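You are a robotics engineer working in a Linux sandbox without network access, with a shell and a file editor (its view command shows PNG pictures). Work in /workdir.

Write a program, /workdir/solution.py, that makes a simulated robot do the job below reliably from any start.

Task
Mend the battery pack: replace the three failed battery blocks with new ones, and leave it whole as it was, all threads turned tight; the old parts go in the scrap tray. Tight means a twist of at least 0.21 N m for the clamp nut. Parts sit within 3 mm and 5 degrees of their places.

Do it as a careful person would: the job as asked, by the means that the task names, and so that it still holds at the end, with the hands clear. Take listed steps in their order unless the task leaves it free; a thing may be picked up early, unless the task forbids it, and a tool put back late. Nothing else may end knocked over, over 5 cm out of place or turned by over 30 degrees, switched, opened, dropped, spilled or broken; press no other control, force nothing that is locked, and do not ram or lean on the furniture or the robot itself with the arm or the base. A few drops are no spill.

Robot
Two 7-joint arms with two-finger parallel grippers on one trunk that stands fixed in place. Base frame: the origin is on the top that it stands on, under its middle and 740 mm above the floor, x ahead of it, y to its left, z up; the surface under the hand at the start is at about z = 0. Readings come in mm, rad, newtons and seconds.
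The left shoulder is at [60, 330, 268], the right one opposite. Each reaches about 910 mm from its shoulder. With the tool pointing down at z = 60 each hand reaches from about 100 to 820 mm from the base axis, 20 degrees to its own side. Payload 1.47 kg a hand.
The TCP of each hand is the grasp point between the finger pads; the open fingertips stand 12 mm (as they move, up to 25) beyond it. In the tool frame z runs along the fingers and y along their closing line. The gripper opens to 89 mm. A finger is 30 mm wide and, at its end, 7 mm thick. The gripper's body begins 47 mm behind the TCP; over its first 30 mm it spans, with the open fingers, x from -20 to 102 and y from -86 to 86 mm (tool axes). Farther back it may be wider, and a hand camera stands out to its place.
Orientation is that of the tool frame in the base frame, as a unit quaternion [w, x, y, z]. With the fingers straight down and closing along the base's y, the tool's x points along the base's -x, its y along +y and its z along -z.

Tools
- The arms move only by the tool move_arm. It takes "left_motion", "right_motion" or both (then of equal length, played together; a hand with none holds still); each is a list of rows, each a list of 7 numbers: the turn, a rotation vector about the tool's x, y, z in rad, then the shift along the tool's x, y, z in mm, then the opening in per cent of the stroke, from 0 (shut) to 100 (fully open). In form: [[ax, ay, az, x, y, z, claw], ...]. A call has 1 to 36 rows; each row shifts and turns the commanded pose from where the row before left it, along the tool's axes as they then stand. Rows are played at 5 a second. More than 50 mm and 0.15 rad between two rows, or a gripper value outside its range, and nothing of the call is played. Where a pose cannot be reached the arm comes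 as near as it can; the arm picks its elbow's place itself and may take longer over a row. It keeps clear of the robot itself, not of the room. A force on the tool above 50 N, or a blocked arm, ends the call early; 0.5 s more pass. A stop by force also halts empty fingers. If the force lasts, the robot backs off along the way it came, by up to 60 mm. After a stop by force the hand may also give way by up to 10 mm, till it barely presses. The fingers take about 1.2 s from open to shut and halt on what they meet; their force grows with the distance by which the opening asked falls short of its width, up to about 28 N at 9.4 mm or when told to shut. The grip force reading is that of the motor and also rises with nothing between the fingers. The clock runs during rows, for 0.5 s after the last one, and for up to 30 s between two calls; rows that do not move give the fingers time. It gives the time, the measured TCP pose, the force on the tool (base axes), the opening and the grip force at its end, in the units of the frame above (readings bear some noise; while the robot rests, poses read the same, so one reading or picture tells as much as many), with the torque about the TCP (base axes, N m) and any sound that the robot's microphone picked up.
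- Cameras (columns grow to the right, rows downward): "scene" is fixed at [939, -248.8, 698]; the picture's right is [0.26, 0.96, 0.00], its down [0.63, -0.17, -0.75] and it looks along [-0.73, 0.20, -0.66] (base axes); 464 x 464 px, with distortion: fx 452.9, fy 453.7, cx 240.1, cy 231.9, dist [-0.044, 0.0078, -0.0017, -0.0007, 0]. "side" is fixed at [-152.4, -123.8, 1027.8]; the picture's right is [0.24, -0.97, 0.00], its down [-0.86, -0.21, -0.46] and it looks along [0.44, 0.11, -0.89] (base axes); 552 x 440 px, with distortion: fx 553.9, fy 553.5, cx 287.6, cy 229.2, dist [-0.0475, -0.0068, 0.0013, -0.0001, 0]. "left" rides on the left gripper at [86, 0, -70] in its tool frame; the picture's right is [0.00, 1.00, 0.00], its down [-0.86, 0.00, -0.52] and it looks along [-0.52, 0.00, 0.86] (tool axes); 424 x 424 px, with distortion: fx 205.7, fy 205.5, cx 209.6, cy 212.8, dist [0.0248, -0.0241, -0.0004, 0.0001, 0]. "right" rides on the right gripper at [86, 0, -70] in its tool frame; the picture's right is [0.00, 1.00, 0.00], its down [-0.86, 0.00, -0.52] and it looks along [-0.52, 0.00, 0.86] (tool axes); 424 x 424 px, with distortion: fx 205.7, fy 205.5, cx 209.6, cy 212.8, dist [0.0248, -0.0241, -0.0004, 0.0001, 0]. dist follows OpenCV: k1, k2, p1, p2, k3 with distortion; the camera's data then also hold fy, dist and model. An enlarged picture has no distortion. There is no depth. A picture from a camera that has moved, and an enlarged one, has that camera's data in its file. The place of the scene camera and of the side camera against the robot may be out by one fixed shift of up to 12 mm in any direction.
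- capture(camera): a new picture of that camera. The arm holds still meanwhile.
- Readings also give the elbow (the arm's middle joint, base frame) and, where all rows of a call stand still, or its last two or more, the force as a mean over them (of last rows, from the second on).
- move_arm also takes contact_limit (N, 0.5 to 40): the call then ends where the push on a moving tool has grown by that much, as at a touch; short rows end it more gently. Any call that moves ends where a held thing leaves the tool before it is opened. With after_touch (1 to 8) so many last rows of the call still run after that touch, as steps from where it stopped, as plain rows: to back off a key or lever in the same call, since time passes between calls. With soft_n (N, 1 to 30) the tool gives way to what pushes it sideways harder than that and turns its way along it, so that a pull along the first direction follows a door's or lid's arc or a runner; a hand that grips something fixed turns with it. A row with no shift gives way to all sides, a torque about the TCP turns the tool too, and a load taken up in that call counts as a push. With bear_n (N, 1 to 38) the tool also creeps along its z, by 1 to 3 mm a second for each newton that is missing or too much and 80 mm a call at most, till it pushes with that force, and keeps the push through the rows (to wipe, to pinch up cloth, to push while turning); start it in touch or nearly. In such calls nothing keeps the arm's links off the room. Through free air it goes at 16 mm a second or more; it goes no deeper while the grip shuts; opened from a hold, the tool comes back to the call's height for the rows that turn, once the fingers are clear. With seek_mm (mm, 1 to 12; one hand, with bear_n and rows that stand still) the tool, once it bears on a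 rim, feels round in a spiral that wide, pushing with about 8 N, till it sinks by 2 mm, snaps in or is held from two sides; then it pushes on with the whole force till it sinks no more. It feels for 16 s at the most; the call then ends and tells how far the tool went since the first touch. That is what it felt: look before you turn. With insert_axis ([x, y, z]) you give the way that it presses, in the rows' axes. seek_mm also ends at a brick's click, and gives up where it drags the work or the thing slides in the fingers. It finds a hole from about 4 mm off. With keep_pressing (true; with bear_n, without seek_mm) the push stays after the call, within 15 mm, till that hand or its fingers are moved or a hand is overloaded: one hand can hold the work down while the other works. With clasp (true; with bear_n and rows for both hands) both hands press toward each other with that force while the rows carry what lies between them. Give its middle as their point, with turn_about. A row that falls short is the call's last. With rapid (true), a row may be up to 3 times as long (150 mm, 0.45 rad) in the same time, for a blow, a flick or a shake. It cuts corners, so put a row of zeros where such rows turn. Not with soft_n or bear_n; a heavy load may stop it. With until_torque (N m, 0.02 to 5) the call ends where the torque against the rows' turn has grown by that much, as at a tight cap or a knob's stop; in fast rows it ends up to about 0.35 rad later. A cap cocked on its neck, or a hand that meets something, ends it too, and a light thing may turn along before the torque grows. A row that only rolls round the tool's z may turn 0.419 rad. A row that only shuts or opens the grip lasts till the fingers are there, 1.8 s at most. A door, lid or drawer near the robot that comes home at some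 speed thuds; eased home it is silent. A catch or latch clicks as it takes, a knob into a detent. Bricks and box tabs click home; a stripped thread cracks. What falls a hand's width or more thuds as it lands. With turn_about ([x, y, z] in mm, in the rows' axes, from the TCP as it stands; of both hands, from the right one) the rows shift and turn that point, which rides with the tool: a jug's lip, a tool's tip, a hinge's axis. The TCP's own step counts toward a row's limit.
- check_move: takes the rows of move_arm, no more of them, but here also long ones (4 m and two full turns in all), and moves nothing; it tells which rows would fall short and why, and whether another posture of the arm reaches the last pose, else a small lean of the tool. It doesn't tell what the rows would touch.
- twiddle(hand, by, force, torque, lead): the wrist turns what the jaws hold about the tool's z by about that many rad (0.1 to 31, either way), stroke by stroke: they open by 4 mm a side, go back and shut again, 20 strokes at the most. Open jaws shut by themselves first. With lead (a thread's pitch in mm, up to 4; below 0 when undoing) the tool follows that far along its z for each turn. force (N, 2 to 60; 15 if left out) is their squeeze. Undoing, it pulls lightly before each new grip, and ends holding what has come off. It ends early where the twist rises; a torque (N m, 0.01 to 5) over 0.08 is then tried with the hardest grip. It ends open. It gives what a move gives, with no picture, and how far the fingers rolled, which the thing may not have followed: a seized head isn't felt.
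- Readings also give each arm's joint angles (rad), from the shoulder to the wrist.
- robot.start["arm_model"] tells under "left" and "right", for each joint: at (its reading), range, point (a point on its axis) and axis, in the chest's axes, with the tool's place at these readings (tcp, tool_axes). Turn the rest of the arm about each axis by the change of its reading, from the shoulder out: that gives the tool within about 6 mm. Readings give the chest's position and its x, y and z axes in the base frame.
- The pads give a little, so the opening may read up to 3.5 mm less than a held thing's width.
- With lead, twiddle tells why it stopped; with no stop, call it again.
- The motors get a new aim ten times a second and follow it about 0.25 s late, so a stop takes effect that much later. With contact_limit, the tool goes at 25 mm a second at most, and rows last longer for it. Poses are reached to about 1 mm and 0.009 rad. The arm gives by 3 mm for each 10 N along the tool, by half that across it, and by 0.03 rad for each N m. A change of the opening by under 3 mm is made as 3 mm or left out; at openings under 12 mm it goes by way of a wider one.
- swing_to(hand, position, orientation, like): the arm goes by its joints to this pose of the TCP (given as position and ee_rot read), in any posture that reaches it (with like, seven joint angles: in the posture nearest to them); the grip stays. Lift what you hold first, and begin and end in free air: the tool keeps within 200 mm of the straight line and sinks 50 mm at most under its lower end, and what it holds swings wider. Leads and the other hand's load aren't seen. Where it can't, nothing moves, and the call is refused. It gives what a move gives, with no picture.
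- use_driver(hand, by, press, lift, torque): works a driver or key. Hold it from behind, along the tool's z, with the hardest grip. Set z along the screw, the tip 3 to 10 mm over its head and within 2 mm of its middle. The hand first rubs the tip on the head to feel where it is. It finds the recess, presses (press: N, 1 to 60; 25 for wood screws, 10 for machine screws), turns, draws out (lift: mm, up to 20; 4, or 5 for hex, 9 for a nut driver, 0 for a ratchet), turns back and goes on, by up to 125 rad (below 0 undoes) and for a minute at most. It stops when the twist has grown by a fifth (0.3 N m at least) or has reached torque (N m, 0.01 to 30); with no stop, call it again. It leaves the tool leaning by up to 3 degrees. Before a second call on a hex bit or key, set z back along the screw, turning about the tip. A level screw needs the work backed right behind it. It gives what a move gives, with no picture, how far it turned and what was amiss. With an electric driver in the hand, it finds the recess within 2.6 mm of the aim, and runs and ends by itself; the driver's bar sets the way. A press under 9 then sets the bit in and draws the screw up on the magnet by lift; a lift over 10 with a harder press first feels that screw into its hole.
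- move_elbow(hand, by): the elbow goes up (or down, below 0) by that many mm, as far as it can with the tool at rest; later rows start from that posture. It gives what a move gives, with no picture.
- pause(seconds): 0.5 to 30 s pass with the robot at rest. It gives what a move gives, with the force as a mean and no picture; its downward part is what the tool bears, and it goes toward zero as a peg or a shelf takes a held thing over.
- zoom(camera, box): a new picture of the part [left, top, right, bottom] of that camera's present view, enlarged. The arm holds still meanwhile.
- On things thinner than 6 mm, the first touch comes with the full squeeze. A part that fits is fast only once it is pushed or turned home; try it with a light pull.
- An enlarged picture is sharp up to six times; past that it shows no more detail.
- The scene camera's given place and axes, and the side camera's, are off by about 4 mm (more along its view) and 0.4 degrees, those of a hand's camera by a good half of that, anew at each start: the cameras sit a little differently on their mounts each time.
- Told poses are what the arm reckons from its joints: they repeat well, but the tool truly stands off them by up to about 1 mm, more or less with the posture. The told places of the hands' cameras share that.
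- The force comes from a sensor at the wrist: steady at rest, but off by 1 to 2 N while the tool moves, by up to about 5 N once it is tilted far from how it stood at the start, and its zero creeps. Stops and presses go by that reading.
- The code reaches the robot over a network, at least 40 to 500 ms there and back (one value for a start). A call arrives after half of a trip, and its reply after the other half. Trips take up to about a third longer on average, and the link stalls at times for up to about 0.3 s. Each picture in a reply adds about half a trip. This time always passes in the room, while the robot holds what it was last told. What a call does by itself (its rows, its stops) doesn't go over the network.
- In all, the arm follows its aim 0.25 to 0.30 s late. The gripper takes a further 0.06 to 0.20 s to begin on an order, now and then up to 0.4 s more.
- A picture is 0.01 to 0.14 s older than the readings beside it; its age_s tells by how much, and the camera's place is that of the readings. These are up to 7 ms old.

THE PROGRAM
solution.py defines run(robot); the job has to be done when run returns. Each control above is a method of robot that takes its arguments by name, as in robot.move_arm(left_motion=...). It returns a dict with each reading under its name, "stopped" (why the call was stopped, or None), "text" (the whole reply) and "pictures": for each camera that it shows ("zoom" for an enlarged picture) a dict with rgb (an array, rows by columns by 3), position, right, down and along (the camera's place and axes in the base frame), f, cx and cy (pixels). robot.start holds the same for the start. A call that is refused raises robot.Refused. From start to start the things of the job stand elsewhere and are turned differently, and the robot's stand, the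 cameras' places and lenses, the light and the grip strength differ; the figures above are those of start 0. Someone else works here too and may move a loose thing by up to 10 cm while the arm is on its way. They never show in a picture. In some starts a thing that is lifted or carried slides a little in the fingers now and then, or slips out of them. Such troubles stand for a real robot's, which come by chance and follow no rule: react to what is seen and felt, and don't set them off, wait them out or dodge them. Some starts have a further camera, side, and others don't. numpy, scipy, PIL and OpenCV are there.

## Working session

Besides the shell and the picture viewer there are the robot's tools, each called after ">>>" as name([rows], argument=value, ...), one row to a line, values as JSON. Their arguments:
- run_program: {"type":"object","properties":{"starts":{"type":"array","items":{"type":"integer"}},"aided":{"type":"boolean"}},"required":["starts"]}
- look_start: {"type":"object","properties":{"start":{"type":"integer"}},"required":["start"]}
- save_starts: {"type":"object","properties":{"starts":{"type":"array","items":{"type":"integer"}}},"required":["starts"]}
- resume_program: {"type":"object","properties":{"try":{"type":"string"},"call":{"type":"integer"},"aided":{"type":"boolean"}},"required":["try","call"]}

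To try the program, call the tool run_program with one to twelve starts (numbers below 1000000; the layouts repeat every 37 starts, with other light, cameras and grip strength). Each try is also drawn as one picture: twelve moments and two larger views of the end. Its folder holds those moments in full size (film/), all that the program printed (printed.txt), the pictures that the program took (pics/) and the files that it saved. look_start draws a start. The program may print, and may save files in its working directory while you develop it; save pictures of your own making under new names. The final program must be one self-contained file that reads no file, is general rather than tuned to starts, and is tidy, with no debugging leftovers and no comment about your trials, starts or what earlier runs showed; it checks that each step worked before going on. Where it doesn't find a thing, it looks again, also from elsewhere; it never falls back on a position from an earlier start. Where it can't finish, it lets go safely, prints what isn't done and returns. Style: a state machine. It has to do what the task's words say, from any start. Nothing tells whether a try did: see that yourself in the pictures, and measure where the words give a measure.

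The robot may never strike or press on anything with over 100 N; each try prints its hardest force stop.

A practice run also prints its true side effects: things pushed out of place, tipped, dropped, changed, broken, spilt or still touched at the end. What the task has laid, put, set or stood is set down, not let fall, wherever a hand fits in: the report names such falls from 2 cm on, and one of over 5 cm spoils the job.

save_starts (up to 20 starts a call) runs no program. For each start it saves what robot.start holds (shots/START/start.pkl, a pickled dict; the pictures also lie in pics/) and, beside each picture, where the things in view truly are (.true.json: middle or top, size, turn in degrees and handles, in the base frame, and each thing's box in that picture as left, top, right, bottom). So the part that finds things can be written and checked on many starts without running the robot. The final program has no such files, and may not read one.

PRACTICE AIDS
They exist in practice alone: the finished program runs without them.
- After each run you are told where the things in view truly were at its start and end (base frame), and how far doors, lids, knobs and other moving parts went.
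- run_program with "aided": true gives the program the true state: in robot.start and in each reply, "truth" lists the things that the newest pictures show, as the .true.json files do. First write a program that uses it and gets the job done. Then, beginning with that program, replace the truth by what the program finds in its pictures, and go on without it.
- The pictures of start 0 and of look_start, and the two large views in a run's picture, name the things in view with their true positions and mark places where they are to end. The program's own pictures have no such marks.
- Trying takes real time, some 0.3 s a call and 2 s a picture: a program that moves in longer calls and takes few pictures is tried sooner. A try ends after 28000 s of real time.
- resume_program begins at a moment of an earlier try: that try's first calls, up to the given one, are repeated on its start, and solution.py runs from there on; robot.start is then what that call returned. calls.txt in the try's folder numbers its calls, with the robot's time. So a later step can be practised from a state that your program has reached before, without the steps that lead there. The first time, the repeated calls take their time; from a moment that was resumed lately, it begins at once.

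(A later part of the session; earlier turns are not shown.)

View /workdir/tmp/m.png

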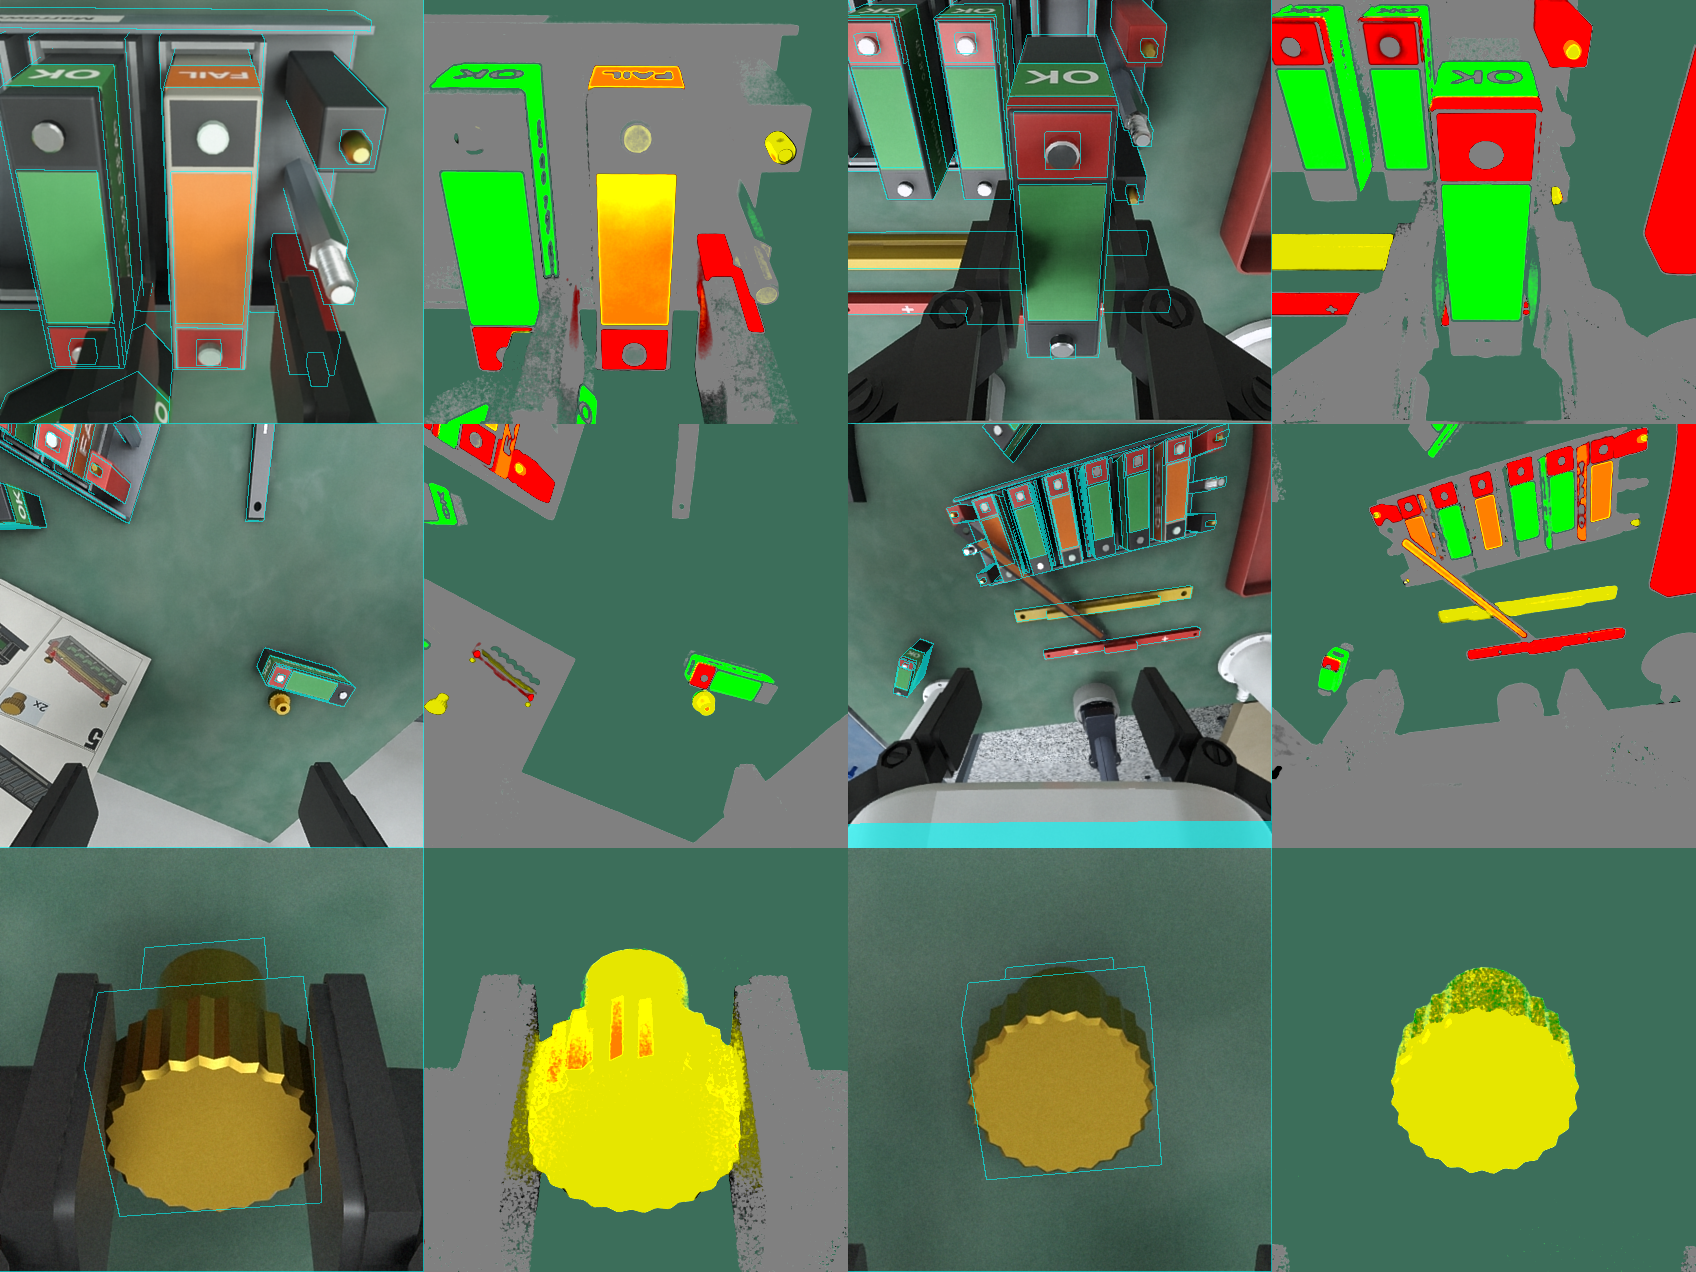

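```bash
cd /workdir && ls -la . src dev old/src_v1 && wc -l src/*.py && cat src/a_geom.py src/b_models.py
```

```text
.:
total 120
drwxr-xr-x 10 agent agent  4096 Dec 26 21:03 .
drwxr-xr-x 22 root  root   4096 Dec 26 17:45 ..
-rw-r--r--  1 agent agent   687 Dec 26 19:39 build.py
drwxr-xr-x  2 agent agent  4096 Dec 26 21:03 dev
drwxr-xr-x  3 agent agent  4096 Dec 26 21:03 old
drwxr-xr-x  2 agent agent  4096 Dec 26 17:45 pics
drwxr-xr-x 43 agent agent  4096 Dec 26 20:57 runs
drwxr-xr-x 22 agent agent  4096 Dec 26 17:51 shots
-rw-r--r--  1 agent agent 67805 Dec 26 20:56 solution.py
drwxr-xr-x  2 agent agent  4096 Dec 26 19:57 src
drwxr-xr-x  3 agent agent  4096 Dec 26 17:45 start0
drwxr-xr-x  2 agent agent  4096 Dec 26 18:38 tmp
-rw-r--r--  1 agent agent   791 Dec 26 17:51 tools_mont.py
-rw-r--r--  1 agent agent  1212 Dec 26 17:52 tools_truth.py

dev:
total 116
drwxr-xr-x  2 agent agent 4096 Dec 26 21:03 .
drwxr-xr-x 10 agent agent 4096 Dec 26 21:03 ..
-rw-r--r--  1 agent agent 4094 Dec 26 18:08 base.py
-rw-r--r--  1 agent agent 1116 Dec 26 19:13 col.py
-rw-r--r--  1 agent agent  764 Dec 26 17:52 e1.py
-rw-r--r--  1 agent agent 2638 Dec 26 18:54 e10.py
-rw-r--r--  1 agent agent 1687 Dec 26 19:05 e11.py
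-rw-r--r--  1 agent agent 1233 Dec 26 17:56 e2.py
-rw-r--r--  1 agent agent  934 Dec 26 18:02 e3.py
-rw-r--r--  1 agent agent 1545 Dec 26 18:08 e4.py
-rw-r--r--  1 agent agent 1407 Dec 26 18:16 e5.py
-rw-r--r--  1 agent agent 1389 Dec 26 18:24 e6.py
-rw-r--r--  1 agent agent 2384 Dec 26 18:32 e7.py
-rw-r--r--  1 agent agent 3045 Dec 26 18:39 e8.py
-rw-r--r--  1 agent agent 3036 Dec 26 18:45 e9.py
-rw-r--r--  1 agent agent 1327 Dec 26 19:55 fv.py
-rw-r--r--  1 agent agent 6032 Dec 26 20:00 harness.py
-rw-r--r--  1 agent agent 1331 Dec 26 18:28 meas.py
-rw-r--r--  1 agent agent 1104 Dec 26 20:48 rect.py
-rw-r--r--  1 agent agent 1698 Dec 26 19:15 t1.py
-rw-r--r--  1 agent agent 1634 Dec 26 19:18 t2.py
-rw-r--r--  1 agent agent  570 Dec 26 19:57 t3.py
-rw-r--r--  1 agent agent 1465 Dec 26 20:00 t4.py
-rw-r--r--  1 agent agent 1615 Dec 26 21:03 truthscene.py
-rw-r--r--  1 agent agent 1321 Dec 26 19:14 viz.py
-rw-r--r--  1 agent agent  246 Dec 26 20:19 x1.py
-rw-r--r--  1 agent agent 3096 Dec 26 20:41 x2.py
-rw-r--r--  1 agent agent 3499 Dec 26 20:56 x3.py

old/src_v1:
total 80
drwxr-xr-x 2 agent agent  4096 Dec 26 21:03 .
drwxr-xr-x 3 agent agent  4096 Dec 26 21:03 ..
-rw-r--r-- 1 agent agent  2056 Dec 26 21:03 a_geom.py
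-rw-r--r-- 1 agent agent  5204 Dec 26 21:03 b_models.py
-rw-r--r-- 1 agent agent 10387 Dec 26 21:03 c_vision.py
-rw-r--r-- 1 agent agent  9613 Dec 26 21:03 d_arm.py
-rw-r--r-- 1 agent agent  5490 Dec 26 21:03 e_bench.py
-rw-r--r-- 1 agent agent 25452 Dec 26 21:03 f_job.py

src:
total 84
drwxr-xr-x  2 agent agent  4096 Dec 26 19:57 .
drwxr-xr-x 10 agent agent  4096 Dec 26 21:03 ..
-rw-r--r--  1 agent agent  3121 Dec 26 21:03 a_geom.py
-rw-r--r--  1 agent agent 11248 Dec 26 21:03 b_models.py
-rw-r--r--  1 agent agent 10024 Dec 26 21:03 c_vision.py
-rw-r--r--  1 agent agent  9613 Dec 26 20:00 d_arm.py
-rw-r--r--  1 agent agent  5490 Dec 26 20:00 e_bench.py
-rw-r--r--  1 agent agent 25452 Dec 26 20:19 f_job.py
   99 src/a_geom.py
  188 src/b_models.py
  190 src/c_vision.py
  203 src/d_arm.py
   94 src/e_bench.py
  552 src/f_job.py
 1326 total
"""Mends the battery pack: nuts, clamp bar and bus bars off, failed blocks out, new ones in, all back on."""
from collections import namedtuple
from enum import Enum, auto
from functools import cached_property
from heapq import heapify, heappop, heappush
from itertools import islice, product

import cv2
import numpy as np
from scipy.ndimage import distance_transform_edt, minimum_filter1d
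from scipy.spatial.transform import Rotation


# ---------------------------------------------------------------- geometry (mm, degrees, 4 x 4 poses)

def pose(x=0.0, y=0.0, z=0.0, yaw=0.0, pitch=0.0, roll=0.0):
    T = np.eye(4)
    T[:3, :3] = Rotation.from_euler('ZYX', [yaw, pitch, roll], degrees=True).as_matrix()
    T[:3, 3] = x, y, z
    return T


def twist(v):
    """The pose made of a shift and a rotation vector, or an array of such poses."""
    v = np.asarray(v, float)
    T = np.tile(np.eye(4), (*v.shape[:-1], 1, 1))
    T[..., :3, :3] = Rotation.from_rotvec(v[..., 3:].reshape(-1, 3), degrees=True).as_matrix().reshape(*T.shape[:-2], 3, 3)
    T[..., :3, 3] = v[..., :3]
    return T


def untwist(T):
    return np.r_[T[:3, 3], Rotation.from_matrix(T[:3, :3]).as_rotvec(degrees=True)]


def apply(T, points):
    return np.asarray(points, float) @ T[:3, :3].T + T[:3, 3]


def wrap(angle, period=360.0):
    return (angle + period / 2) % period - period / 2


def ramp(value, low, high):
    return np.clip((value - low) / (high - low), 0, 1)


def heading(T):
    """Yaw of a thing or of the tool, read from its y axis, which stays level when it pitches."""
    return np.degrees(np.arctan2(-T[0, 1], T[1, 1]))


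def tilt(T):
    """How far a thing leans from upright."""
    return np.degrees(np.arccos(np.clip(T[..., 2, 2], -1, 1)))


def raised(T, dz):
    return pose(z=dz) @ T


def levelled(T, z):
    return pose(T[0, 3], T[1, 3], z, heading(T))


def box(x, y, z):
    """Corners of a box, from a pair of limits for each axis."""
    return np.unique([[a, b, c] for a in x for b in y for c in z], axis=0).astype(float)


def patch(x, y, z, length, width):
    return box((x - length / 2, x + length / 2), (y - width / 2, y + width / 2), (z, z))


def ring(x, y, z, radius):
    a = np.linspace(0, 2 * np.pi, 24, endpoint=False)
    return np.c_[x + radius * np.cos(a), y + radius * np.sin(a), np.full(len(a), z)]


def outline(x, y, z, step=8.0):
    """Points round a level rectangle."""
    xs, ys = (np.linspace(*limits, int(abs(limits[1] - limits[0]) / step) + 2) for limits in (x, y))
    return np.array([[a, b, z] for a in xs for b in y] + [[a, b, z] for a in x for b in ys], float)


def grid(centre, half, step, z):
    axes = [c + np.arange(-round(h / step), round(h / step) + 1) * step for c, h in zip(centre, half)]
    return np.stack([*np.meshgrid(*axes, indexing='ij'), np.full([len(a) for a in axes], float(z))], -1)


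def outside(beyond):
    """Distance from a box, below 0 inside, for points that lie so far beyond its faces along each axis."""
    return np.linalg.norm(np.maximum(beyond, 0), axis=-1) + np.minimum(beyond.max(-1), 0)


inv = np.linalg.inv
DOWN = pose(pitch=180)


# ---------------------------------------------------------------- the gripper

def fingertip(opening):
    """How far the fingertips stand beyond the TCP."""
    return 25 - 13 * (max(opening - 20, 0) / 69) ** 2


def gripper_solids(opening):
    """What the hand's camera sees of the gripper, as convex solids in the tool frame."""
    half, tip = opening / 2, fingertip(opening)
    solids = [box((-22, 22), (-60, 60), (-66, -52))]
    for side in (-1, 1):
        solids.append(np.r_[box((-16, 16), (side * (half - 0.3), side * (half + 8)), (tip + 1, tip + 1)),
                            box((-16, 16), (side * (half - 0.3), side * (half + 16)), (tip - 45, tip - 8))])
        solids.append(np.r_[box((-19, 19), (side * half, side * (half + 26)), (tip - 55, tip - 38)),
                            box((-19, 19), (side * 10, side * (55 + 0.4 * half)), (-60, -55))])
    return solids


def gripper_points(opening):
    """Points on the hull of the gripper and wrist, in the tool frame."""
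    half, tip, wide = opening / 2, fingertip(opening), 50 + 0.41 * opening
    points = [outline((-22, 22), (-wide, wide), z) for z in (-47, -62)]
    points += [outline((22, 104), (-45, 45), -47), outline((-45, 110), (-50, 50), -90, 20)]
    points += [ring(0, 0, z, radius) for z, radius in ((-140, 55), (-200, 55), (-270, 70))]
    for side, z in product((-1, 1), np.linspace(tip, -38, 8)):
        thick = np.interp(-z, (-tip, 9 - tip, 35 - tip, 30), (7, 14.5, 16, 42))
        points.append(outline((-15, 15), (side * half, side * (half + thick)), z))
    return np.vstack(points)


# ---------------------------------------------------------------- the parts

SLOTS = (-105, -63, -21, 21, 63, 105)   # along the pack
STUD, RAIL = 140, 38                    # studs and pins along the pack; bus bars across it
FLOOR, BLOCK_TOP, BAR_SEAT, BAR_REST, TRAY_FLOOR = 6, 68, 72, 74, 4
NUT_SEAT, NUT_START, STUD_TOP = 75.5, 83, 86
THREAD = 1.25
MATERIALS = ('table', 'plain', 'red', 'orange', 'yellow', 'green')

# The tool's pose in a part's frame, the width between the fingers, and a cost that is 0 for the part's usual grip.
Grip = namedtuple('Grip', 'pose width cost')


def slab(material, x, y, z, rounded=False):
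    """A solid from a pair of limits, or a half width, for each axis; a rounded one is an upright cylinder."""
    low, high = np.transpose([sorted(limits) if np.ndim(limits) else (-limits, limits) for limits in (x, y, z)])
    return np.r_[(low + high) / 2, (high - low) / 2, rounded, MATERIALS.index(material)]


def rod(material, x, y, z, radius):
    return slab(material, (x - radius, x + radius), (y - radius, y + radius), z, True)


class Model:
    """The shape and look of a kind of part. Its frame stands on its foot, with x along it toward the red end or side.

    solids: its body, from slab and rod. marks: convex outlines or single edges to fit, each with its channel.
    pattern: rectangles (material, x, y, length, width, weight) as seen from above at the height face.
    period: the turn after which it looks the same. hold: for its usual grip, the TCP's height, the width, and an
    opening that fits inside the pack. rests: the ways to put it down, as (steps left until it stands, roll, pitch).
    """

    def __init__(self, solids, marks, pattern, face, period, hold=(0, 0, 0), rests=()):
        self.solids, self.marks, self.pattern, self.face, self.period = np.array(solids), marks, pattern, face, period
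        self.height, self.width, self.snug = hold
        self.half = (abs(self.solids[:, :3]) + self.solids[:, 3:6]).max(0) * (1, 1, 0.5)
        self.centre = np.array([0, 0, self.half[2]])
        self.corners = self.centre + self.half * box((-1, 1), (-1, 1), (-1, 1))
        self.rests = [(steps, pose(pitch=pitch) @ pose(**{'yaw' if period < 90 else 'roll': roll}))
                      for steps, roll, pitch in rests]

    def gap(self, points):
        """How far points in its frame lie outside its body."""
        offset = abs(points[..., None, :] - self.solids[:, :3])
        radial = np.hypot(offset[..., :1], offset[..., 1:2]) * (1, 0, 0) + offset * (0, 0, 1)
        return outside(np.where(self.solids[:, 6:7] > 0, radial, offset) - self.solids[:, 3:6]).min(-1)

    def cast(self, origin, rays):
        """How far along the rays its body is first met, all solids taken as boxes, and the material there."""
        rays = np.float32(rays + 1e-7)[:, None]
        middle, reach = np.float32(self.solids[:, :3] - origin) / rays, np.float32(self.solids[:, 3:6]) / abs(rays)
        near, far = (middle - reach).max(-1), (middle + reach).min(-1)
        near[(near > far) | (near < 0)] = np.inf
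        return near.min(1), self.solids[near.argmin(1), 7]

    @cached_property
    def skin(self):
        """Points spread evenly over its surface in no order, as rows of place, normal and material."""
        random, number = np.random.default_rng(0), 6000
        areas = (self.solids[:, 3:6].prod(1, keepdims=True) / self.solids[:, 3:6]).ravel()
        index, axis = np.divmod(random.choice(len(areas), number, p=areas / areas.sum()), 3)
        solid, normal = self.solids[index], np.eye(3)[axis] * random.choice((-1, 1), (number, 1))
        unit = np.where(normal, normal, random.uniform(-1, 1, (number, 3)))
        rounded = solid[:, 6] > 0
        unit[rounded, :2] *= (abs(unit[:, :2]).max(1) / np.hypot(unit[:, 0], unit[:, 1]))[rounded, None]
        normal[rounded & (axis < 2)] = unit[rounded & (axis < 2)] * (1, 1, 0)
        points = solid[:, :3] + unit * solid[:, 3:6]
        return np.c_[points, normal, solid[:, 7]][self.gap(points + 0.05 * normal) > 0]

    def stance(self, attitude):
        """Its pose when it lies in an attitude with its middle over the origin."""
        x, y, _ = apply(attitude, self.centre)
        return pose(-x, -y, -apply(attitude, self.skin[:, :3])[:, 2].min()) @ attitude

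    @cached_property
    def grips(self):
        """The usual grips and all others at which both pads meet enough of it."""
        turns = range(0, 360, 30 if self.period < 90 else 180)
        grips = [Grip(pose(z=self.height, yaw=turn) @ DOWN, self.width, 0) for turn in turns]
        closings = [pose(yaw=turn) for turn in turns] + [pose(roll=90), pose(roll=-90)]
        share = 8 * (self.solids[:, 3:6].prod(1, keepdims=True) / self.solids[:, 3:6]).sum() / 6000
        for closing, quarter, angle in product(closings, range(0, 360, 90), (0, 15, 35, 55, 75)):
            frame = pose(*self.centre) @ closing @ pose(pitch=quarter + angle)
            x, y, z = apply(inv(frame), self.skin[:, :3]).T
            for shift, depth in product((0, -6, 6, -12, 12, -24, 24, -60, 60, -110, 110), (9, 15, 21, 27)):
                edge = np.minimum(15 - abs(x - shift), z[abs(x - shift) < 15].min(initial=999) + depth - z)
                if not (edge > 1).any():
                    continue
                low, high = y[edge > -2].min(), y[edge > -2].max()
                pads = [(edge > 1) & (abs(y - side) < 1.3) for side in (low, high)]
                area = share * min(pad.sum() for pad in pads)
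                if area > 40 and high - low < 70:
                    tip, lever = z[edge > 0].min() + depth, np.hypot(x[pads[0]].mean(), z[pads[0]].mean())
                    grips.append(Grip(frame @ pose(shift, (low + high) / 2, tip - fingertip(high - low)), high - low,
                                      10 + 4 * (25 + lever) / np.sqrt(area)))
        return grips


def placed(marks, T):
    return [(channel, apply(T, points)) for channel, points in marks]


def block_model(label):
    solids = [slab('plain', 48, 12.5, (0, 62)), slab(label, 48.1, 12.6, (32, 56)), slab(label, 27, 11, (62, 62.2)),
              slab('red', (28, 48.1), 12.6, (56, 61)), slab('red', (29, 47), 11, (62, 62.2)),
              *(rod('plain', x, 0, (62, 66), 4) for x in (-RAIL, RAIL))]
    marks = [(label, patch(0, 0, 62.2, 54, 22)), ('red', patch(RAIL, 0, 62.2, 18, 22)),
             *(('white', ring(x, 0, 66, 3.8)) for x in (-RAIL, RAIL))]
    pattern = [(label, 0, 0, 54, 20, 0.4), ('red', RAIL, 0, 18, 20, 0.6), ('red', RAIL, 0, 44, 46, -0.45),
               ('plain', -RAIL, 0, 18, 20, 0.2)]
    rests = [(0, 0, 0), (1, 0, 90), (1, 0, -90), (2, 90, 0), (2, -90, 0)]
    return Model(solids, marks, pattern, 62, 360, (61.5, 25, 28.4), rests)


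# A bar that is let go while it leans falls on to its foot, or from its back on to its side.
BAR_RESTS = [(steps, side * roll, 0) for steps, roll in ((0, 0), (0.5, 40), (1, 90), (1.5, 140)) for side in (-1, 1)]


def bus_bar_model(colour):
    material, strokes = ('red', [(10, 2.4), (2.4, 10)]) if colour == 'red' else ('plain', [(10, 2.4)])
    solids = [slab(material, 149, 8, (0.2, 12)), slab(material, 30, 7, (12, 24)), slab('orange', 128, 5, (0, 0.2))]
    marks = [('white', patch(x, 0, 12.4, *stroke)) for x in (-85, 85) for stroke in strokes]
    marks += [(colour, box((-149, 149), (-8, 8), (0, 12))), *(('hole', ring(x, 0, 12, 3.5)) for x in (-STUD, STUD))]
    return Model(solids, marks, (), 12, 180, (28.5, 16, 26), BAR_RESTS)


def pack_model():
    solids = [slab('plain', 59, 155, (0, FLOOR)), *(slab('plain', (56 * k, 59 * k), 155, (0, 24)) for k in (-1, 1))]
    solids += [slab('plain', 53, (y + 14 * k, y + 17 * k), (0, 22)) for y in SLOTS for k in (-1, 1)]
    marks = []
    for y in (-STUD, STUD):
        solids += [rod('plain', 0, y, (0, BLOCK_TOP), 5.5), rod('plain', 0, y, (0, STUD_TOP), 4)]
        for x, material in ((-RAIL, 'plain'), (RAIL, 'red')):
            solids += [slab(material, (x - 8, x + 8), (y - 7.5, y + 7.5), (0, BAR_SEAT)), rod('yellow', x, y, (0, 82), 2.5)]
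            marks += [('brass', ring(x, y, 82, 2))]
    pattern = [('red', RAIL, 0, 14, 298, 0.45), ('plain', -RAIL, 0, 14, 298, 0.15), ('yellow', 0, 0, 16, 306, 0.5),
               ('red', 0, 0, 14, 298, -0.3), ('yellow', 0, 0, 100, 360, -0.3)]
    return Model(solids, marks, pattern, 86, 360)


PACK = pack_model()
NEW_BLOCK, FAILED_BLOCK = block_model('green'), block_model('orange')
RED_BAR, BLACK_BAR = bus_bar_model('red'), bus_bar_model('black')
CLAMP_BAR = Model([slab('yellow', 153, 10, (0, 8)), slab('yellow', 95, 6, (8, 24))],
                  [('yellow', box((-153, 153), (-10, 10), (0.3, 7.7))),
                   *(('yellow', np.array([[152.7 * k, 8 * k, 7.6], [152.7 * k, -8 * k, 7.6]])) for k in (-1, 1))],
                  (), 10, 180, (35, 12, 25), BAR_RESTS)
NUT = Model([rod('yellow', 0, 0, (16, 30), 13.6), rod('yellow', 0, 0, (0, 16), 9)], [('brass', ring(0, 0, 30, 13.2))],
            (), 30, 1, (38, 27.5, 40), [(0, 0, 0), *((1, roll, 90) for roll in range(0, 360, 30)), (2, 0, 180)])
TRAY = Model([slab('red', 116, 96, (0, TRAY_FLOOR)), *(slab('red', (116 * k, 120 * k), 100, (0, 40)) for k in (-1, 1)),
              *(slab('red', 120, (96 * k, 100 * k), (0, 40)) for k in (-1, 1))],
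             [('red', box((-120, 120), (-100, 100), (0, 40)))],
             [('red', 0, 0, 240, 200, 2.6), ('red', 0, 0, 300, 260, -2.6)], 30, 180)

RED_SEAT, BLACK_SEAT, CLAMP_SEAT = pose(RAIL, 0, BAR_SEAT, 90), pose(-RAIL, 0, BAR_SEAT, 90), pose(0, 0, BLOCK_TOP, 90)
SIGNS = [mark for mark in placed(RED_BAR.marks, RED_SEAT) + placed(BLACK_BAR.marks, BLACK_SEAT) if mark[0] == 'white']
```

```bash
cd /workdir && cat src/c_vision.py
```

```text
# ---------------------------------------------------------------- seeing

# Mixes of R, G and B in which a material is brighter than what lies round it.
CHANNELS = {'red': (1, -1, 0), 'yellow': (0, 1, -1), 'green': (-0.5, 1, -0.5), 'white': (0, 0.3, 0.7),
            'orange': (1, 0, -1), 'brass': (1, 0, -0.4), 'hole': (-1, 0, 0), 'black': (1, -1.7, 0.7)}


def materials(rgb):
    """How much each pixel looks like each material, from 0 to 1."""
    r, g, b = np.moveaxis(cv2.GaussianBlur(rgb, (0, 0), 0.6) + 4.0, -1, 0)
    warm, sunny, bright = (r - g) / (r + g), (g - b) / (g + b), (r + g + b) / 3
    leafy = (g - (r + b) / 2) / bright
    plain = ramp(leafy, 0.12, 0.07) * ramp(abs(warm), 0.16, 0.1) * ramp(abs(sunny), 0.16, 0.1)
    glare = ramp(np.minimum(r, g), 215, 240) * ramp(sunny, 0.0, 0.03)
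    return {'red': ramp(warm, 0.1, 0.22) * ramp(sunny, 0.19, 0.11),
            'orange': ramp(warm, 0.11, 0.19) * ramp(sunny, 0.1, 0.17),
            'yellow': np.maximum(ramp(sunny, 0.1, 0.22) * ramp(warm, -0.09, -0.03) * ramp(warm, 0.26, 0.16), glare),
            'green': ramp(leafy, 0.3, 0.42) * ramp(warm, -0.05, -0.12),
            'table': ramp(leafy, 0.06, 0.12) * ramp(leafy, 0.45, 0.33) * ramp(warm, -0.02, -0.06),
            'plain': plain,
            'white': plain * ramp(bright, 95, 125)}


class View:
    """A picture with its camera's place, and the solids that hide parts of the scene in it."""

    def __init__(self, picture, mount=np.eye(4), cover=()):
        self.rgb = picture['rgb'].astype(np.float32)
        self.focal = np.array([picture['f'], picture.get('fy', picture['f'])])
        self.centre = np.array([picture['cx'], picture['cy']])
        self.dist = picture.get('dist', [0.0] * 5)
        self.told = np.eye(4)
        self.told[:3, :3] = Rotation.from_matrix(np.c_[picture['right'], picture['down'], picture['along']]).as_matrix()
        self.told[:3, 3] = picture['position']
        self.camera = self.told @ mount
        self.open = np.ones(self.rgb.shape[:2], np.float32)
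        self.cache = {}
        for solid in cover:
            self.hide(solid)

    def hide(self, solid):
        corners = self.project(solid)[0].clip(-5000, 5000).round().astype(np.int32)
        cv2.fillConvexPoly(self.open, cv2.convexHull(corners), 0)

    def project(self, points, camera=None):
        """Pixels of points in the base frame, and the mm that a pixel spans at each."""
        camera = self.camera if camera is None else camera
        local = (np.asarray(points, float) - camera[:3, 3]) @ camera[:3, :3]
        depth = np.maximum(local[..., 2], 5.0)
        x, y = local[..., 0] / depth, local[..., 1] / depth
        k1, k2, p1, p2, k3 = self.dist
        r2 = np.minimum(x * x + y * y, 2.2)
        gain = 1 + r2 * (k1 + r2 * (k2 + r2 * k3))
        bent = np.stack([x * gain + 2 * p1 * x * y + p2 * (r2 + 2 * x * x),
                         y * gain + 2 * p2 * x * y + p1 * (r2 + 2 * y * y)], -1)
        return self.centre + self.focal * bent, depth / self.focal[0]

    def layer(self, name):
        if name not in self.cache:
            self.cache[name] = cv2.GaussianBlur(self.rgb @ np.float32(CHANNELS[name]), (0, 0), 0.9)
        return self.cache[name]

    def material(self, name):
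        if 'materials' not in self.cache:
            self.cache['materials'] = materials(self.rgb)
        return self.cache['materials'][name]

    @staticmethod
    def sample(image, pixels):
        pixels = pixels.astype(np.float32)
        return cv2.remap(image, pixels[..., 0], pixels[..., 1], cv2.INTER_LINEAR, borderValue=0)


def mosaic(views, names, points):
    """The materials at a grid of points, as a mean over the views that show them, and where any does."""
    sums, total = {name: 0.0 for name in names}, 0.0
    for view in views:
        pixels, size = view.project(points)
        weight = view.sample(view.open, pixels) / np.float32(size) ** 2
        total = total + weight
        for name in names:
            sums[name] = sums[name] + weight * view.sample(view.material(name), pixels)
    return {name: sums[name] / np.maximum(total, 1e-6) for name in names}, np.float32(total > 1e-3)


def detect(views, model, centre, half, step=2.5, z=0.0, count=1):
    """The likeliest upright poses of a model in a window of the table, as (score, pose), best first."""
    reach = max(np.hypot(abs(x) + a / 2, abs(y) + b / 2) for _, x, y, a, b, _ in model.pattern)
    points = grid(centre, np.add(half, reach), step, z + model.face)
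    maps, seen = mosaic(views, {p[0] for p in model.pattern}, points)
    offsets = grid((0, 0), (reach, reach), step, 0)
    best, best_yaw = np.full(seen.shape, -9.0), np.zeros(seen.shape)
    for yaw in np.arange(0, model.period, min(10.0, np.degrees(7 / reach))):
        local = offsets @ pose(yaw=yaw)[:3, :3]
        score = 0.0
        for name, x, y, a, b, weight in model.pattern:
            inside = np.float32(ramp(a / 2 - abs(local[..., 0] - x), -step / 2, step / 2)
                                * ramp(b / 2 - abs(local[..., 1] - y), -step / 2, step / 2))
            inside /= inside.sum()
            shown = cv2.filter2D(seen, -1, inside, borderType=cv2.BORDER_CONSTANT)
            found = cv2.filter2D(maps[name], -1, inside, borderType=cv2.BORDER_CONSTANT)
            score = score + weight * found / (0.3 + 0.7 * shown)
        best_yaw[score > best] = yaw
        best = np.maximum(best, score)
    best[(abs(points[..., :2] - centre) > half).any(-1)] = -9.0
    hits = []
    for _ in range(count):
        at = np.unravel_index(best.argmax(), best.shape)
        T = pose(*points[at][:2], z, best_yaw[at])
        hits.append((best[at], T))
        best[(abs(apply(inv(T), points)[..., :2]) < model.half[:2] * 1.6).all(-1)] = -9.0
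    return hits


def find_edges(view, camera, model, T, span):
    """Looks for the outline of each mark within span mm of where the pose T puts it.

    Gives a row for each point of it in view: the model's point, the pixel found, the normal in mm a pixel,
    the weight (0 where no edge shows) and the point's share of its mark.
    """
    found = []
    for channel, points in model.marks:
        pixels = view.project(apply(T, points), camera)[0]
        start = cv2.convexHull(pixels.astype(np.float32), returnPoints=False)[:, 0]
        start, end = (start, np.roll(start, -1)) if len(points) > 2 else np.array([[0], [1]])
        side = pixels[end] - pixels[start]
        length = np.linalg.norm(side, axis=1) + 1e-9
        number = int(np.clip(length.sum() / 3, 8, 80))
        due = np.sqrt(np.linalg.norm(points[end] - points[start], axis=1))   # short sides get more than their share
        way = (np.arange(number) + 0.5) / number * due.sum()
        k = np.searchsorted(np.cumsum(due), way)
        share = 1 - (np.cumsum(due)[k] - way) / due[k]
        local = points[start[k]] + share[:, None] * (points[end[k]] - points[start[k]])
        at, size = view.project(apply(T, local), camera)
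        normal = np.c_[side[k, 1], -side[k, 0]] / length[k, None]
        limit = np.maximum(span / size, 2.5)
        steps = np.linspace(-1, 1, 41) * limit[:, None]
        line = at[:, None] + steps[..., None] * normal[:, None]
        usable = view.sample(view.open, at[:, None] + np.array([[-3], [0], [3]]) * normal[:, None]).min(1) > 0.99
        layer = view.layer(channel)
        fall = view.sample(layer, line - normal[:, None]) - view.sample(layer, line + normal[:, None])
        fall *= view.sample(view.open, line) > 0.99
        peak = (fall * (1 - 0.5 * np.linspace(-1, 1, 41) ** 2)).argmax(1)
        near = abs(steps - steps[np.arange(number), peak, None]) < np.maximum(2.0, limit / 19)[:, None]
        top = (fall * near).max(1)
        mass = near * np.maximum(fall - 0.6 * top[:, None], 0) + 1e-9
        shift = (mass * steps).sum(1) / mass.sum(1)
        good = (top > 7) & (peak > 0) & (peak < 40)
        weight = good * np.sqrt(8 / number) * ramp(top, 0, 25) / (0.15 + 0.3 * size)
        found.append(np.c_[local, at + shift[:, None] * normal, normal * size[:, None], weight,
                           np.full(number, 1 / number)][usable])
    return np.vstack(found)


def fit(views, model, T, spread, spans=(6, 3, 1.5, 1), mount_spread=()):
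    """Fits a pose to the outlines in the views; spread is how far each of its six freedoms may be off.

    With mount_spread the error in the camera's mount is fitted too. Gives the pose, the mount's correction and
    a quality: the share of the outline that was found where they put it, in the direction where it is least.
    """
    spread = np.r_[spread, mount_spread]
    x, unit = np.zeros(len(spread)), np.eye(len(spread))

    def unpack(x):
        values = np.r_[x * spread, np.zeros(6)]
        return T @ twist(values[:6]), twist(values[6:12])

    def misses(x):
        thing, mount = unpack(x)
        pixels = np.vstack([view.project(apply(thing, e[:, :3]), view.camera @ mount)[0]
                            for view, e in zip(views, edges)])
        return ((pixels - every[:, 3:5]) * every[:, 5:7]).sum(1)

    for span in spans:
        thing, mount = unpack(x)
        edges = [find_edges(view, view.camera @ mount, model, thing, span) for view in views]
        every = np.vstack(edges)
        miss = misses(x)
        slope = np.stack([(misses(x + 0.01 * e) - miss) / 0.01 for e in unit], 1)
        step = np.zeros(len(x))
        for soft in np.geomspace(span, span / 4, 10):
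            weight = every[:, 7] ** 2 / (1 + ((miss + slope @ step) / soft) ** 2) ** 2
            step = -np.linalg.solve(slope.T * weight @ slope + unit, slope.T * weight @ miss + x)
        x = x + step
    size = np.linalg.norm(every[:, 5:7], axis=1)
    normal = every[:, 5:7] / size[:, None]
    agree = (every[:, 7] > 0) & (abs(misses(x)) < 0.5 + 0.6 * size)
    shown, found = (normal.T * weight @ normal for weight in (every[:, 8], every[:, 8] * agree))
    return (*unpack(x), np.linalg.eigvals(np.linalg.solve(shown + 0.03 * np.eye(2), found)).real.min())
```

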